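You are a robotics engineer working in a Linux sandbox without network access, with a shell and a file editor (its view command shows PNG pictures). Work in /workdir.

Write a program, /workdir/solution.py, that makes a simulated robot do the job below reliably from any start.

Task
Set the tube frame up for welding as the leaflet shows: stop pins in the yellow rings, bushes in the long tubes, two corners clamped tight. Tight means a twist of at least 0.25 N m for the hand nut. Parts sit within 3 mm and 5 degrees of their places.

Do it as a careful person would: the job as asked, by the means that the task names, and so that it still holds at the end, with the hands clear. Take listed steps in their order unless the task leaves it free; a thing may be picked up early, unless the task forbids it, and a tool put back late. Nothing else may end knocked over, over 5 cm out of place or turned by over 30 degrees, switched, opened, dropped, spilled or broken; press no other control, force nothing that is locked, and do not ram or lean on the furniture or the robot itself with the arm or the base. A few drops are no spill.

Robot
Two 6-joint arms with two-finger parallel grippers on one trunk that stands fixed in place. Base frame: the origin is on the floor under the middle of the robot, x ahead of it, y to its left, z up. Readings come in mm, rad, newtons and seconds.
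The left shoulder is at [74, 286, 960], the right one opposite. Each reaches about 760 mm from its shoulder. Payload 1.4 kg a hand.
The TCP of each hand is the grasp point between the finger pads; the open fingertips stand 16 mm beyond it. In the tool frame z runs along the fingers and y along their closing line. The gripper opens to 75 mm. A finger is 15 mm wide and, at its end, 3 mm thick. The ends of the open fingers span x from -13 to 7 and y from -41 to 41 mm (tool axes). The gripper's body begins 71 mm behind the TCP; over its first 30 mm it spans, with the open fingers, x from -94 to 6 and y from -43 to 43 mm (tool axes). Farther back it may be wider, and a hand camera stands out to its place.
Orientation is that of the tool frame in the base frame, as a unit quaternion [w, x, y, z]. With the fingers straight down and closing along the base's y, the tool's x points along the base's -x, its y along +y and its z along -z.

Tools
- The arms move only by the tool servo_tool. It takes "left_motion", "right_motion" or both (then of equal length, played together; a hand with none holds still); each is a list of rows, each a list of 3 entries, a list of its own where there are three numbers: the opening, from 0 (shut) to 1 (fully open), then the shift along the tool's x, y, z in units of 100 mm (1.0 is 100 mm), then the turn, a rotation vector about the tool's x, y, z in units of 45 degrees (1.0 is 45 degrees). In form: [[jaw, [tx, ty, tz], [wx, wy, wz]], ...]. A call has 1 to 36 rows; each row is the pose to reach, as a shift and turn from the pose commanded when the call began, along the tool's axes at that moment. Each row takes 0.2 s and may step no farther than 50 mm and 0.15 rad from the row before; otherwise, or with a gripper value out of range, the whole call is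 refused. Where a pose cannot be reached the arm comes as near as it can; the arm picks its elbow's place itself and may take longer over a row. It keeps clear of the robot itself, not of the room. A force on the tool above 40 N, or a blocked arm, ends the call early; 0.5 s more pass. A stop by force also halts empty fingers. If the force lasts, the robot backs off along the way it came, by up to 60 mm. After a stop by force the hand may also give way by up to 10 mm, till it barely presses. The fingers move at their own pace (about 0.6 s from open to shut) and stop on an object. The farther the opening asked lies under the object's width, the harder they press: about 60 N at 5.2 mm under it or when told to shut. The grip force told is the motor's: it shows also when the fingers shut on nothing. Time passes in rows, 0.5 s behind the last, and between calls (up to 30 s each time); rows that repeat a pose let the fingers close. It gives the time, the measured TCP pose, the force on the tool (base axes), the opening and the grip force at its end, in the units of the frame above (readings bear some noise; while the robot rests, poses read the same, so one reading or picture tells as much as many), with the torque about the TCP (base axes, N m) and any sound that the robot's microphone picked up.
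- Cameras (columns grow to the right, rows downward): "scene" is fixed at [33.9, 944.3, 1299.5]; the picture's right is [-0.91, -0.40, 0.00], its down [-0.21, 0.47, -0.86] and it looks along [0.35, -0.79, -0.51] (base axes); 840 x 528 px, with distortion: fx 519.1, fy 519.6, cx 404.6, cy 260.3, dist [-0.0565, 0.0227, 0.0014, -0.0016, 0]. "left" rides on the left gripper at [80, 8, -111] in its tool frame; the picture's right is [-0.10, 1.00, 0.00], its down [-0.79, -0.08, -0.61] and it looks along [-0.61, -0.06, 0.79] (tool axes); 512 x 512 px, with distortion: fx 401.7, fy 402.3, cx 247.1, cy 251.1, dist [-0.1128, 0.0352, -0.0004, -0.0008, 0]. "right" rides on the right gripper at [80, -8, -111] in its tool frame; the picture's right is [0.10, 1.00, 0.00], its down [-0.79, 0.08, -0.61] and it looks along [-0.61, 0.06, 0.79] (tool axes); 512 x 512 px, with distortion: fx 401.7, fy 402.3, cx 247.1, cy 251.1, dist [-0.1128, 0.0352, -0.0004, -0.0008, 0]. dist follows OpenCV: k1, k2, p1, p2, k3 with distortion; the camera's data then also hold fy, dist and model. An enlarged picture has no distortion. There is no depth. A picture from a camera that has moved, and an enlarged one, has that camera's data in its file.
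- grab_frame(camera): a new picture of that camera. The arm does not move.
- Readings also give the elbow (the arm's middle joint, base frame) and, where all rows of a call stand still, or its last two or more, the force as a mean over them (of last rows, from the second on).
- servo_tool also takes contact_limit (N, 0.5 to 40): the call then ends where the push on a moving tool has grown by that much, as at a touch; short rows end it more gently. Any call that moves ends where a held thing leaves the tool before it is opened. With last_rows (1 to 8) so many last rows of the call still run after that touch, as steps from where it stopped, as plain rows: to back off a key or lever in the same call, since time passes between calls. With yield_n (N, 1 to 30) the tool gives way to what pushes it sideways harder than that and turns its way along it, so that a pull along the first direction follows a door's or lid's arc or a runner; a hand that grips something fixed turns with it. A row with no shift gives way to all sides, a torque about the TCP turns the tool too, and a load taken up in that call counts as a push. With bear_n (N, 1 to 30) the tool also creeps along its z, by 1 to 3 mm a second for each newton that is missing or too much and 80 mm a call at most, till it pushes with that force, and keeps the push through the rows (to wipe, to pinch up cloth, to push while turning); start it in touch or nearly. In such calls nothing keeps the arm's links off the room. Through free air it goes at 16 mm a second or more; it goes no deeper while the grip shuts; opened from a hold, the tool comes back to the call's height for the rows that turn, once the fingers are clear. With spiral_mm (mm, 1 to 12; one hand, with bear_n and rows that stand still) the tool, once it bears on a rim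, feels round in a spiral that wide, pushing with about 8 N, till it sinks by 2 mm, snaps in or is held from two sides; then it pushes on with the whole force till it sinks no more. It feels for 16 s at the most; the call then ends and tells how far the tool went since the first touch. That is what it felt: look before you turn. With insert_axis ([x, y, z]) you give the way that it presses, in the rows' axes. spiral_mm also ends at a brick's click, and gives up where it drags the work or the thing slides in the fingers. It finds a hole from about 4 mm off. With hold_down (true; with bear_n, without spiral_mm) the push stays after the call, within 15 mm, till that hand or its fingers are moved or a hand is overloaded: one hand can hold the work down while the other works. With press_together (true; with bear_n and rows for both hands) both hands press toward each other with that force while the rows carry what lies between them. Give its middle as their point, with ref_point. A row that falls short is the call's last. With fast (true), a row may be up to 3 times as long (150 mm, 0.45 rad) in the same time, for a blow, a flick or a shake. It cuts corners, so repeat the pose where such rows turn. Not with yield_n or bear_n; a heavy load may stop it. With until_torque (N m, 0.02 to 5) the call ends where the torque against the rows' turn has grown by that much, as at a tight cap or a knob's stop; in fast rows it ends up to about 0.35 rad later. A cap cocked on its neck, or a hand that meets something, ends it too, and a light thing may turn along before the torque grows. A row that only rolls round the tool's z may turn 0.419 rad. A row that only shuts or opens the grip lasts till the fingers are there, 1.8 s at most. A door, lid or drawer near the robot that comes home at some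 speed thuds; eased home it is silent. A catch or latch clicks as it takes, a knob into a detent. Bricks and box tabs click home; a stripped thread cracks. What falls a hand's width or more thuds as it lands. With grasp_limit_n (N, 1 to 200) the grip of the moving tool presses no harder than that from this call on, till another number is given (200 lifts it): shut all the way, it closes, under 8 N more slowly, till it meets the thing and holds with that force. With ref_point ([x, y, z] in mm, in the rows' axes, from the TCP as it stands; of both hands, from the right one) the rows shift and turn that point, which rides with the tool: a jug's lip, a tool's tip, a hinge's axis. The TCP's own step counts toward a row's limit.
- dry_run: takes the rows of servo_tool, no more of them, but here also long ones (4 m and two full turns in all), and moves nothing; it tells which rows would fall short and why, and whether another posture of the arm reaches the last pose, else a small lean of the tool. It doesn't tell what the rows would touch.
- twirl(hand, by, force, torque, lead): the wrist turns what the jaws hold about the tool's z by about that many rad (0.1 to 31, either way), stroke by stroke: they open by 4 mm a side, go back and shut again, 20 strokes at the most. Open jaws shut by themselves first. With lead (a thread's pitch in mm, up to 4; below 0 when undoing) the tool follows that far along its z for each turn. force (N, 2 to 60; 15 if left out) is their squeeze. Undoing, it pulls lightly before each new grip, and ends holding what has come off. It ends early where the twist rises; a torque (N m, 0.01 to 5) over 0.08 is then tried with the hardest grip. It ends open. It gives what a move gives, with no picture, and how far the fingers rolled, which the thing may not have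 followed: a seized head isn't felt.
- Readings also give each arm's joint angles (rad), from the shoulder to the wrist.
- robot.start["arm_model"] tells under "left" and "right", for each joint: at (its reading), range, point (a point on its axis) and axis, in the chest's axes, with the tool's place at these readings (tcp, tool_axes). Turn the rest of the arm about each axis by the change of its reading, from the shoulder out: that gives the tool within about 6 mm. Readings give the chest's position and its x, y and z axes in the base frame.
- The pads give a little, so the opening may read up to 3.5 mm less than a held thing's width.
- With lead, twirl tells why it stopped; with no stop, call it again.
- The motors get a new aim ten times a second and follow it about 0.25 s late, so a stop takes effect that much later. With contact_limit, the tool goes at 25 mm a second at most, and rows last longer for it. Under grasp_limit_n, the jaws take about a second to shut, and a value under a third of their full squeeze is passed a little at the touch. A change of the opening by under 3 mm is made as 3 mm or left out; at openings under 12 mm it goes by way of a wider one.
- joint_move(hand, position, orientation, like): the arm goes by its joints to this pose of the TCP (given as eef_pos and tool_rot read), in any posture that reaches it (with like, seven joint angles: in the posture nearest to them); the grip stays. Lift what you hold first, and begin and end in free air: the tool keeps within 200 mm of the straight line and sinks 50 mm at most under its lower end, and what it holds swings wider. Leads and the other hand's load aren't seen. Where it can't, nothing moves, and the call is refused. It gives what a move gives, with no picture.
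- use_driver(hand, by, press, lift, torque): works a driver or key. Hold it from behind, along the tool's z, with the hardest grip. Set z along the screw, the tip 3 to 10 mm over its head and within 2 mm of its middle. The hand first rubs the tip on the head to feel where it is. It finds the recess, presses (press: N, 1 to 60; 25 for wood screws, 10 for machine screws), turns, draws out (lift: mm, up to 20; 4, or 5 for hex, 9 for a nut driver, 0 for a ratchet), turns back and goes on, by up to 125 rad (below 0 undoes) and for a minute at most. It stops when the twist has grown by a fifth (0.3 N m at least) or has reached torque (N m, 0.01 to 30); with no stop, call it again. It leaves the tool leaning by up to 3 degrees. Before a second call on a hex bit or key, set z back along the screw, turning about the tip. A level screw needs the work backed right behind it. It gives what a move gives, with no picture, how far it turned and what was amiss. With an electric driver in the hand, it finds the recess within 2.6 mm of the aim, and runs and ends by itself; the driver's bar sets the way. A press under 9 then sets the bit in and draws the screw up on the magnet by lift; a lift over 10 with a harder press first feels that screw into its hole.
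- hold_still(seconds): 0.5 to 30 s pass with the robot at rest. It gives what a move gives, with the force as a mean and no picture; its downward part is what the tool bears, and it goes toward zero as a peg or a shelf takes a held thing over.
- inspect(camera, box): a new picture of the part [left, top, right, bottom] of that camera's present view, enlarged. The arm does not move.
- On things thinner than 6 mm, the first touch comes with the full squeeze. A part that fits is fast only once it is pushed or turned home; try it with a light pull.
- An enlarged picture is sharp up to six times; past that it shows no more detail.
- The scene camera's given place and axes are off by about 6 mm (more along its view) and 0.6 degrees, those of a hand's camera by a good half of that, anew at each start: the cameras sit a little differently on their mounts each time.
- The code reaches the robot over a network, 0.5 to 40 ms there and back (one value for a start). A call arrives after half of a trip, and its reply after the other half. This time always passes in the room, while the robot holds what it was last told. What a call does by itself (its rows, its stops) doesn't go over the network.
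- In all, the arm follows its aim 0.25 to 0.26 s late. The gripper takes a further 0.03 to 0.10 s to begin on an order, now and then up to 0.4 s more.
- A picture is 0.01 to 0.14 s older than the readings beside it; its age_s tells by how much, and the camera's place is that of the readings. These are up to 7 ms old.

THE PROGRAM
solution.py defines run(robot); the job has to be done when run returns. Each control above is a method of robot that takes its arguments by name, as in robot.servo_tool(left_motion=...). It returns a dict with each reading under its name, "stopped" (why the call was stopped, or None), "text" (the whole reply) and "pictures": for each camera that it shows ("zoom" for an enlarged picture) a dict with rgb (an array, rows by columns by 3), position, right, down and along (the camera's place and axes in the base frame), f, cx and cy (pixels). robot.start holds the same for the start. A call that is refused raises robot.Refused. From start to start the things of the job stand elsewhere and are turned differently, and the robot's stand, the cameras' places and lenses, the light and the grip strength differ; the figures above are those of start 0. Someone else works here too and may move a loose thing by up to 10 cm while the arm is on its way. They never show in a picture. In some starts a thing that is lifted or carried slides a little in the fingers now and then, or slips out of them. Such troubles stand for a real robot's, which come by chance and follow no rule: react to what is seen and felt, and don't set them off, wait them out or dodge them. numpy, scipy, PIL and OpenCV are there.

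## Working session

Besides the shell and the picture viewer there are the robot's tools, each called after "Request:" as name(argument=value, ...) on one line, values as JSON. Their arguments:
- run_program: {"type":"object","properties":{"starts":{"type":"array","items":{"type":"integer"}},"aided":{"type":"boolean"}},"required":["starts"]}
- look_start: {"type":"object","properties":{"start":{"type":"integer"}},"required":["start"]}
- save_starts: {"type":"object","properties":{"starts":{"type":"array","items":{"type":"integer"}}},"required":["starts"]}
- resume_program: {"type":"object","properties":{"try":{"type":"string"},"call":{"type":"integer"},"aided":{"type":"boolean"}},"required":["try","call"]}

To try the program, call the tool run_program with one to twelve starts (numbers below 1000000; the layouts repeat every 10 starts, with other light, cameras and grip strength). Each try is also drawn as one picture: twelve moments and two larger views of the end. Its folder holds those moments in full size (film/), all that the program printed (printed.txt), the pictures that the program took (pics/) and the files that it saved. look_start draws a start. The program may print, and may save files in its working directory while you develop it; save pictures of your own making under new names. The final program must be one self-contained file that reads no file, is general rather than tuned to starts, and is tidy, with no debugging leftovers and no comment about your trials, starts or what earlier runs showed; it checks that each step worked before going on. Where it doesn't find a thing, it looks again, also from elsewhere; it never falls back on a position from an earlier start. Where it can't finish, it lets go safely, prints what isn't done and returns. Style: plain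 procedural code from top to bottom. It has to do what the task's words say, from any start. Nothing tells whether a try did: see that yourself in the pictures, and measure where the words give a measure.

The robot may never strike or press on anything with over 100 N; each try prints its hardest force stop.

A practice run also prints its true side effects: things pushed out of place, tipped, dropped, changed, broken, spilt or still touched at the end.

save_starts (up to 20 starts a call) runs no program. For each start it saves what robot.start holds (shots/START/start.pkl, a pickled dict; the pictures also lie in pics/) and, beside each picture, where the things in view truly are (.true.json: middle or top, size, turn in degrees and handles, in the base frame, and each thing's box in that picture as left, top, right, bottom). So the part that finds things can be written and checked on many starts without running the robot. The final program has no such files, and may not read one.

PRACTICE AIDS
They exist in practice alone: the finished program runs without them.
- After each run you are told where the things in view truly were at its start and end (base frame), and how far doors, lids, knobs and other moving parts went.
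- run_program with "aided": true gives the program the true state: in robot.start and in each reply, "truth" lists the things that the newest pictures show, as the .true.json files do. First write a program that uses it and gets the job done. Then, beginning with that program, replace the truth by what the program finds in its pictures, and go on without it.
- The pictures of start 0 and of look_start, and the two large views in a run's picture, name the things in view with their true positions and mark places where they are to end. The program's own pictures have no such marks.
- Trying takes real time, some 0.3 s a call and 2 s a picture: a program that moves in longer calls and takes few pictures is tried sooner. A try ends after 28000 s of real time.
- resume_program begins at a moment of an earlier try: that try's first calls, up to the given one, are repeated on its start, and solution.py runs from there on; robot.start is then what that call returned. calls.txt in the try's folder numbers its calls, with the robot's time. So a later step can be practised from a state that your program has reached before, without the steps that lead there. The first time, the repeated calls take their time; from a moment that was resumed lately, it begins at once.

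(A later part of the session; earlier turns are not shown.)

View /workdir/pics/m1.png

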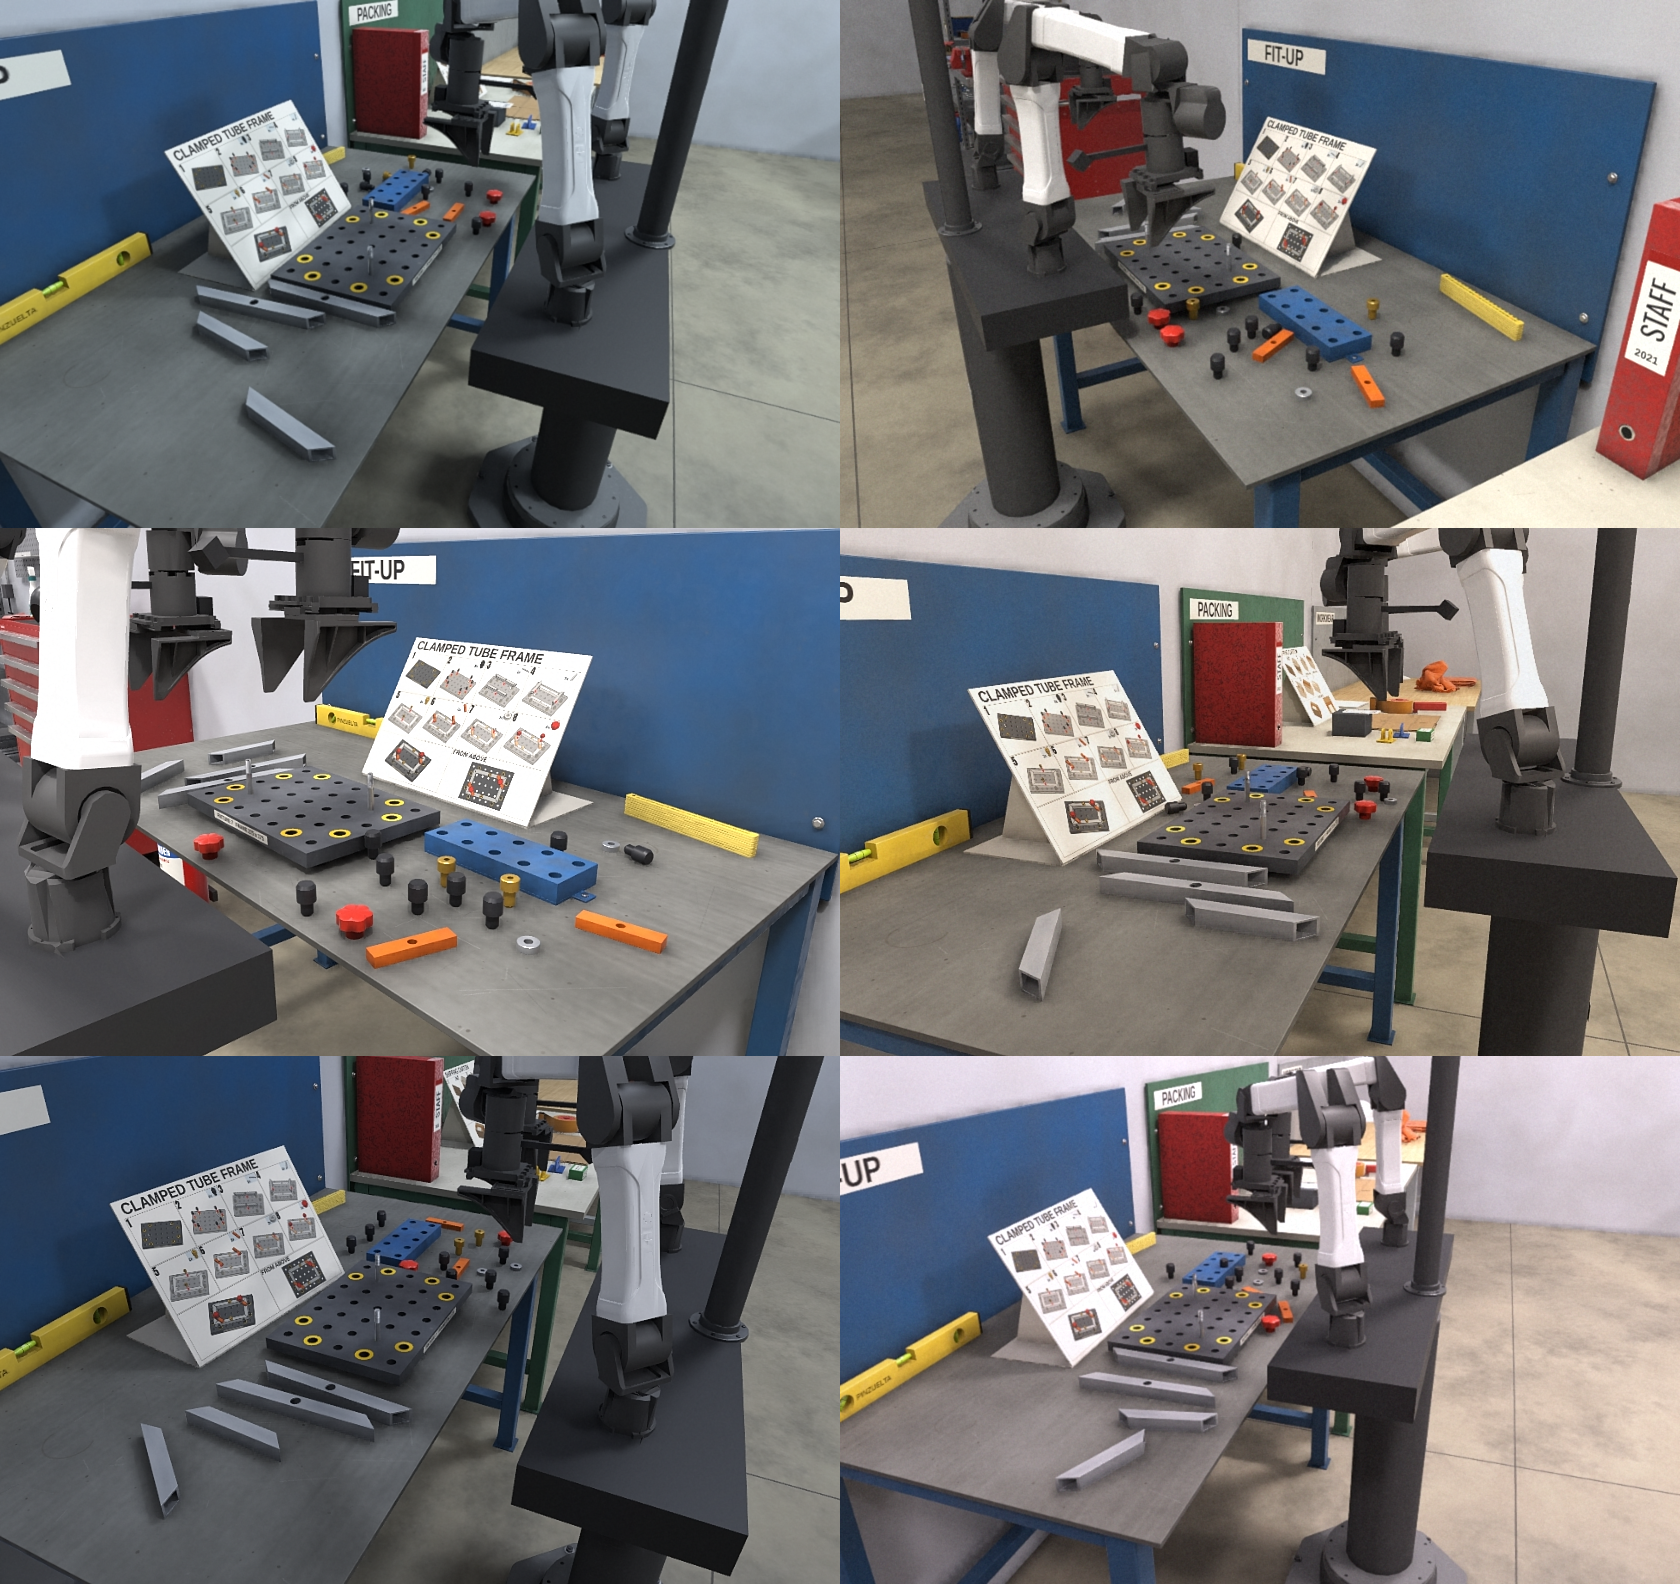

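View /workdir/pics/m2.png

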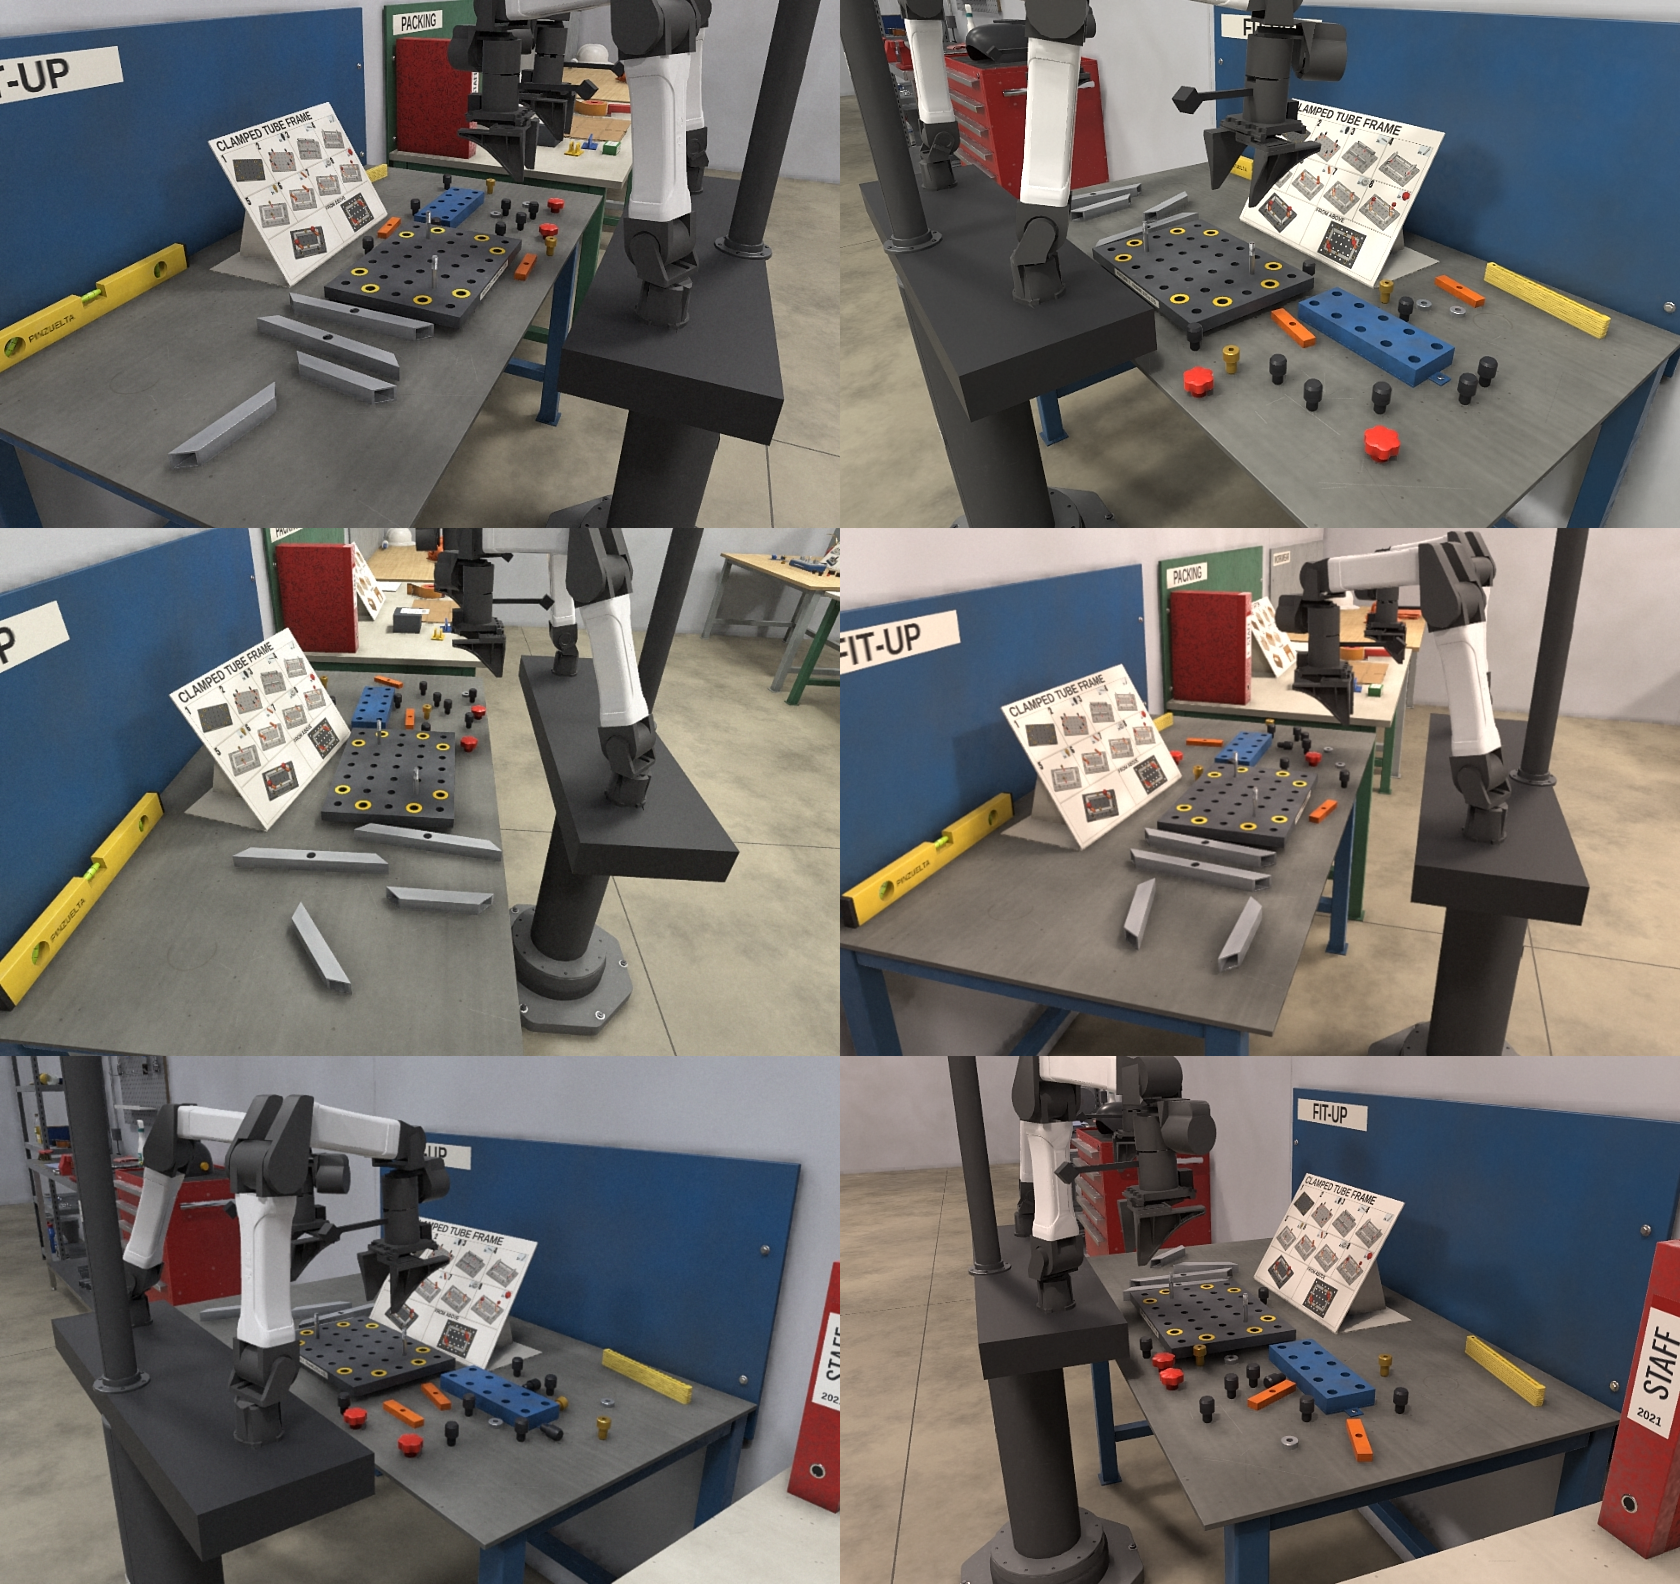

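```bash
cd /workdir; cat > solution.py <<'E'
from PIL import Image
def run(robot):
    boxes={'lf1':[400,105,500,205],'lf2':[490,110,600,210],'lf3':[370,160,470,260],'lf4':[465,170,575,270],'lf5':[370,200,450,280],'lf6':[445,215,535,305],
           'plate':[180,210,450,350],'parts':[280,290,560,450],'nut':[290,340,400,420],'bush':[420,315,540,410],'bar':[500,370,680,440],'lying':[540,290,670,350],'stud':[330,230,420,310]}
    for n,b in boxes.items():
        r=robot.inspect(camera='scene',box=b)
        p=r['pictures']['zoom']
        print(n,p['rgb'].shape,{k:v for k,v in p.items() if k!='rgb'})
        Image.fromarray(p['rgb']).save(n+'.png')
    print(r['text'])
    print(r.keys())
    print(r.get('truth'))
    print(dir(robot))
E
```

```text
(no output)
```

Request:
run_program(starts=[2], aided=true)

```text
start 2: the program ran to its end; ended at 3 s after 13 calls; force stops 0; side effects: none; picture: runs/002_start2/film.png
truly, at the start (base frame, mm): stop pin middle [509.0, -140.0, 760.0], turned 172.0 degrees; stop pin middle [340.0, -217.0, 760.0], turned 169.0 degrees; stop pin middle [490.0, -321.0, 760.0], turned -172.0 degrees; stop pin middle [441.0, -304.0, 760.0], turned 7.0 degrees; stop pin middle [481.0, -388.0, 760.0], turned 37.0 degrees; stop pin middle [700.0, -324.0, 760.0], turned 19.0 degrees; stop pin middle [782.0, -404.0, 752.0], turned -12.0 degrees; stop pin middle [464.0, -218.0, 760.0], turned 141.0 degrees; long tube middle [589.0, 330.0, 752.0], turned 179.0 degrees; long tube middle [506.0, 276.0, 752.0], turned -5.0 degrees; short tube middle [658.0, 474.0, 752.0], turned -177.0 degrees; short tube middle [431.0, 433.0, 752.0], turned 34.0 degrees; bronze bush middle [537.0, -367.0, 759.0], turned 8.0 degrees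; clamp bar middle [571.0, -502.0, 747.0], turned -80.0 degrees; thick washer middle [473.0, -447.0, 744.0], turned 20.0 degrees; bronze bush middle [520.0, -275.0, 759.0], turned -34.0 degrees
truly, at the end (base frame, mm): stop pin middle [509.0, -140.0, 760.0], turned 172.0 degrees; stop pin middle [340.0, -217.0, 760.0], turned 169.0 degrees; stop pin middle [490.0, -321.0, 760.0], turned -172.0 degrees; stop pin middle [441.0, -304.0, 760.0], turned 7.0 degrees; stop pin middle [481.0, -388.0, 760.0], turned 37.0 degrees; stop pin middle [700.0, -324.0, 760.0], turned 19.0 degrees; stop pin middle [782.0, -404.0, 752.0], turned -12.0 degrees; stop pin middle [464.0, -218.0, 760.0], turned 141.0 degrees; long tube middle [589.0, 330.0, 752.0], turned 179.0 degrees; long tube middle [506.0, 276.0, 752.0], turned -5.0 degrees; short tube middle [658.0, 474.0, 752.0], turned -177.0 degrees; short tube middle [431.0, 433.0, 752.0], turned 34.0 degrees; bronze bush middle [537.0, -367.0, 759.0], turned 8.0 degrees; clamp bar middle [571.0, -502.0, 747.0], turned -80.0 degrees; thick washer middle [473.0, -447.0, 744.0], turned 20.0 degrees; bronze bush middle [520.0, -275.0, 759.0], turned -34.0 degrees
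, 'size': [24.0, 24.0, 41.0], 'yaw': 169.0, 'tilt': 0, 'foot_top_z': [740.0, 781.0]}, {'name': 'stop pin', 'centre': [490.0, -321.0, 760.0], 'size': [24.0, 24.0, 41.0], 'yaw': -172.0, 'tilt': 0, 'foot_top_z': [740.0, 781.0]}, {'name': 'stop pin', 'centre': [441.0, -304.0, 760.0], 'size': [24.0, 24.0, 41.0], 'yaw': 7.0, 'tilt': 0, 'foot_top_z': [740.0, 781.0]}, {'name': 'stop pin', 'centre': [481.0, -388.0, 760.0], 'size': [24.0, 24.0, 41.0], 'yaw': 37.0, 'tilt': 0, 'foot_top_z': [740.0, 781.0]}, {'name': 'stop pin', 'centre': [700.0, -324.0, 760.0], 'size': [24.0, 24.0, 41.0], 'yaw': 19.0, 'tilt': 0, 'foot_top_z': [740.0, 781.0]}, {'name': 'stop pin', 'centre': [782.0, -404.0, 752.0], 'size': [24.0, 24.0, 41.0], 'yaw': -12.0, 'tilt': 90, 'foot_top_z': [738.0, 766.0]}, {'name': 'stop pin', 'centre': [464.0, -218.0, 760.0], 'size': [24.0, 24.0, 41.0], 'yaw': 141.0, 'tilt': 0, 'foot_top_z': [740.0, 781.0]}, {'name': 'long tube', 'centre': [589.0, 330.0, 752.0], 'size': [274.0, 25.0, 25.0], 'yaw': 179.0, 'tilt': 0, 'foot_top_z': [740.0, 765.0]}, {'name': 'long tube', 'centre': [506.0, 276.0, 752.0], 'size': [274.0, 25.0, 25.0], 'yaw': -5.0, 'tilt': 0, 'foot_top_z': [740.0, 765.0]}, {'name': 'short tube', 'centre': [658.0, 474.0, 752.0], 'size': [174.0, 25.0, 25.0], 'yaw': -177.0, 'tilt': 0, 'foot_top_z': [740.0, 765.0]}, {'name': 'short tube', 'centre': [431.0, 433.0, 752.0], 'size': [174.0, 25.0, 25.0], 'yaw': 34.0, 'tilt': 0, 'foot_top_z': [740.0, 765.0]}, {'name': 'bronze bush', 'centre': [537.0, -367.0, 759.0], 'size': [24.0, 24.0, 38.0], 'yaw': 8.0, 'tilt': 0, 'foot_top_z': [740.0, 778.0]}, {'name': 'clamp bar', 'centre': [571.0, -502.0, 747.0], 'size': [100.0, 22.0, 14.0], 'yaw': -80.0, 'tilt': 0, 'foot_top_z': [740.0, 754.0]}, {'name': 'thick washer', 'centre': [473.0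, -447.0, 744.0], 'size': [26.0, 26.0, 9.0], 'yaw': 20.0, 'tilt': 0, 'foot_top_z': [740.0, 749.0]}, {'name': 'bronze bush', 'centre': [520.0, -275.0, 759.0], 'size': [24.0, 24.0, 38.0], 'yaw': -34.0, 'tilt': 0, 'foot_top_z': [740.0, 778.0]}]
['Refused', '__class__', '__delattr__', '__dict__', '__dir__', '__doc__', '__eq__', '__firstlineno__', '__format__', '__ge__', '__getattr__', '__getattribute__', '__getstate__', '__gt__', '__hash__', '__init__', '__init_subclass__', '__le__', '__lt__', '__module__', '__ne__', '__new__', '__reduce__', '__reduce_ex__', '__repr__', '__setattr__', '__sizeof__', '__static_attributes__', '__str__', '__subclasshook__', '__weakref__', '_answer', '_n', 'start']
```

```bash
cd /workdir; ls -R runs/002_start2; head -c 3000 runs/002_start2/printed.txt; cat runs/002_start2/calls.txt
```

```text
runs/002_start2:
bar.png
bush.png
calls.txt
film
film.png
lf1.png
lf2.png
lf3.png
lf4.png
lf5.png
lf6.png
lying.png
nut.png
parts.png
pics
plate.png
printed.txt
solution.py
stud.png

runs/002_start2/film:
00_0s.png
01_0s.png
02_0s.png
03_0s.png
04_0s.png
05_0s.png
06_3s.png
07_3s.png
08_3s.png
09_3s.png
10_3s.png
11_3s.png

runs/002_start2/pics:
000_left.json
000_left.png
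000_right.json
000_right.png
000_scene.json
000_scene.png
001_zoom.json
001_zoom.png
002_zoom.json
002_zoom.png
003_zoom.json
003_zoom.png
004_zoom.json
004_zoom.png
005_zoom.json
005_zoom.png
006_zoom.json
006_zoom.png
007_zoom.json
007_zoom.png
008_zoom.json
008_zoom.png
009_zoom.json
009_zoom.png
010_zoom.json
010_zoom.png
011_zoom.json
011_zoom.png
012_zoom.json
012_zoom.png
013_zoom.json
013_zoom.png
lf1 (526, 840, 3) {'position': array([ -69.7, -842.2, 1129.4]), 'right': array([ 0.7386, -0.6741,  0.    ]), 'down': array([-0.2007, -0.2199, -0.9547]), 'along': array([ 0.6435,  0.7052, -0.2977]), 'f': 3583.9, 'cx': 181.3, 'cy': 814.3, 'age_s': 0.027}
lf2 (526, 840, 3) {'position': array([ -69.7, -842.2, 1129.4]), 'right': array([ 0.7386, -0.6741,  0.    ]), 'down': array([-0.2007, -0.2199, -0.9547]), 'along': array([ 0.6435,  0.7052, -0.2977]), 'f': 3565.7, 'cx': -314.7, 'cy': 787.2, 'age_s': 0.032}
lf3 (526, 840, 3) {'position': array([ -69.7, -842.2, 1129.4]), 'right': array([ 0.7386, -0.6741,  0.    ]), 'down': array([-0.2007, -0.2199, -0.9547]), 'along': array([ 0.6435,  0.7052, -0.2977]), 'f': 3602.5, 'cx': 338.6, 'cy': 527.1, 'age_s': 0.025}
lf4 (526, 840, 3) {'position': array([ -69.7, -842.2, 1129.4]), 'right': array([ 0.7386, -0.6741,  0.    ]), 'down': array([-0.2007, -0.2199, -0.9547]), 'along': array([ 0.6435,  0.7052, -0.2977]), 'f': 3590.1, 'cx': -186.5, 'cy': 474.8, 'age_s': 0.03}
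lf5 (526, 840, 3) {'position': array([ -69.7, -842.2, 1129.4]), 'right': array([ 0.7386, -0.6741,  0.    ]), 'down': array([-0.2007, -0.2199, -0.9547]), 'along': array([ 0.6435,  0.7052, -0.2977]), 'f': 4508.9, 'cx': 384.3, 'cy': 396.3, 'age_s': 0.036}
lf6 (526, 840, 3) {'position': array([ -69.7, -842.2, 1129.4]), 'right': array([ 0.7386, -0.6741,  0.    ]), 'down': array([-0.2007, -0.2199, -0.9547]), 'along': array([ 0.6435,  0.7052, -0.2977]), 'f': 4001.2, 'cx': -79.3, 'cy': 264.8, 'age_s': 0.028}
plate (526, 840, 3) {'position': array([ -69.7, -842.2, 1129.4]), 'right': array([ 0.7386, -0.6741,  0.    ]), 'down': array([-0.2007, -0.2199, -0.9547]), 'along': array([ 0.6435,  0.7052, -0.2977]), 'f': 2126.7, 'cx': 699.1, 'cy': 201.9, 'age_s': 0.02}
parts (526, 840, 3) {'position': array([ -69.7, -842.2, 1129.4]), 'right': array([ 0.7386, -0.6741,  0.    ]), 'down': array([-0.2007, -0.2199, -0.9547]), 'along': array([ 0.6435,  0.7052, -0.2977]), 'f': 2046.8, 'cx': 372.8, 'cy': -65.8, 'age_s': 0.022}
nut (526, 840, 3) {'position': array([ -69.7, -842.2, 1129.4]), 'right': array([ 0.7386, -0.6741,  0.    ]), 'down': array([-0.2007, -0.2199, -0.9547]), 'along': array([ 0.6435,  0.7052, -0.2977]), 'f': 4489.6, 'cx': 810.6, 'cy': -520.9, 'age_s': 0.015}
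bush (526, 840, 3) {'position': array([ -69.7, -842.2, 1129.4]), 'right': array([ 0.7386, -0.6741,  0.    ]), 'down': array([-0.2007, -0.2199, -0.9547]), 'along': array([ 0.6435,  0.7052, -0.2977]), 'f': 3777.7, 'cx': 2.8, 'cy': -300.9, 'age_s': 0.047}
bar (526, 840, 3) {'position': array([ -69.7, -842.2, 1129.4]), 'right': array([ 0.7386, -0.6741,  0.    ]), 'down': array([-0.2007, -0.2199, -0.9547]), 'along': array([ 0.6435,  0.7052, -0.2977]), 'f': 3142.1, 'cx': -438.2, 'cy': -404.2, 'age_s': 0.025}
lying (526, 840, 3) {'position': array([ -69.7, -842.2, 1129.4]), 'right': array([ 0.7386, -0.6741,  0.    ]), 'down': array([-0.2007, -0.2199, -0.9547]), 'along': array([ 0.6435,  0.7052, -0.2977]), 'f': 4355.1 0.1 s inspect
2 0.3 s inspect
3 0.6 s inspect
4 0.8 s inspect
5 1.0 s inspect
6 1.3 s inspect
7 1.6 s inspect
8 1.8 s inspect
9 2.1 s inspect
10 2.4 s inspect
11 2.7 s inspect
12 3.0 s inspect
13 3.2 s inspect
```

View /workdir/runs/002_start2/film.png

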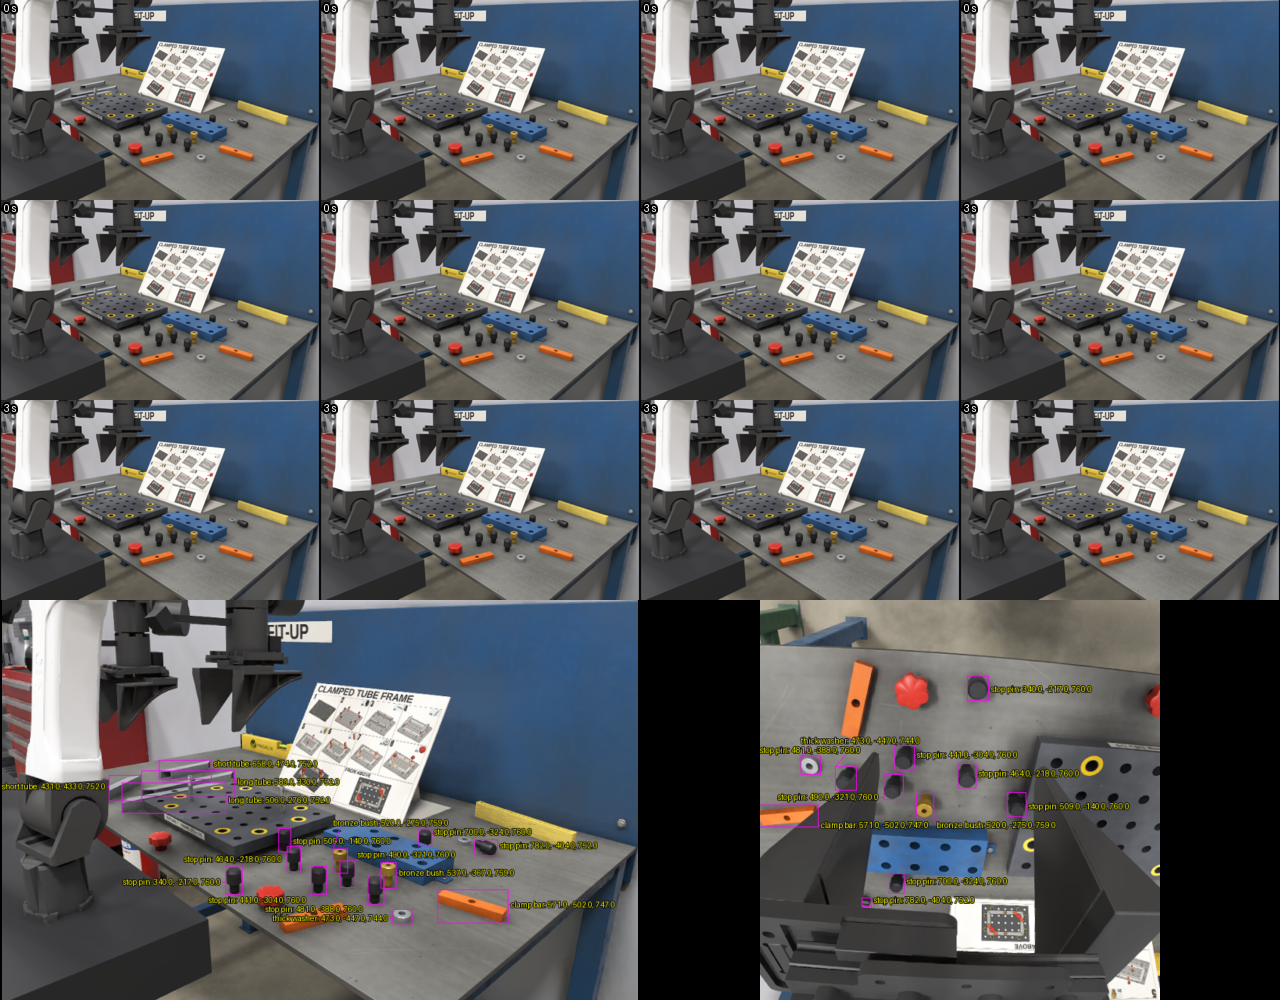

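```bash
cd /workdir; cat > mont.py <<'E'
import sys
from PIL import Image
out=sys.argv[1]; nc=int(sys.argv[2]); sc=float(sys.argv[3]); fs=sys.argv[4:]
ims=[Image.open(f).convert('RGB') for f in fs]
ims=[i.resize((int(i.width*sc),int(i.height*sc)),Image.LANCZOS) for i in ims]
w=max(i.width for i in ims); h=max(i.height for i in ims)
W=Image.new('RGB',(w*nc,h*((len(ims)+nc-1)//nc)))
from PIL import ImageDraw
for k,i in enumerate(ims):
    ImageDraw.Draw(i).text((3,3),fs[k].split('/')[-1],fill=(255,0,255))
    W.paste(i,((k%nc)*w,(k//nc)*h))
W.save(out)
E
python mont.py pics/m1.png 2 1 runs/002_start2/lf?.png; python mont.py pics/m2.png 2 1 runs/002_start2/{plate,stud,nut,bush,bar,lying}.png
```

```text
(no output)
```

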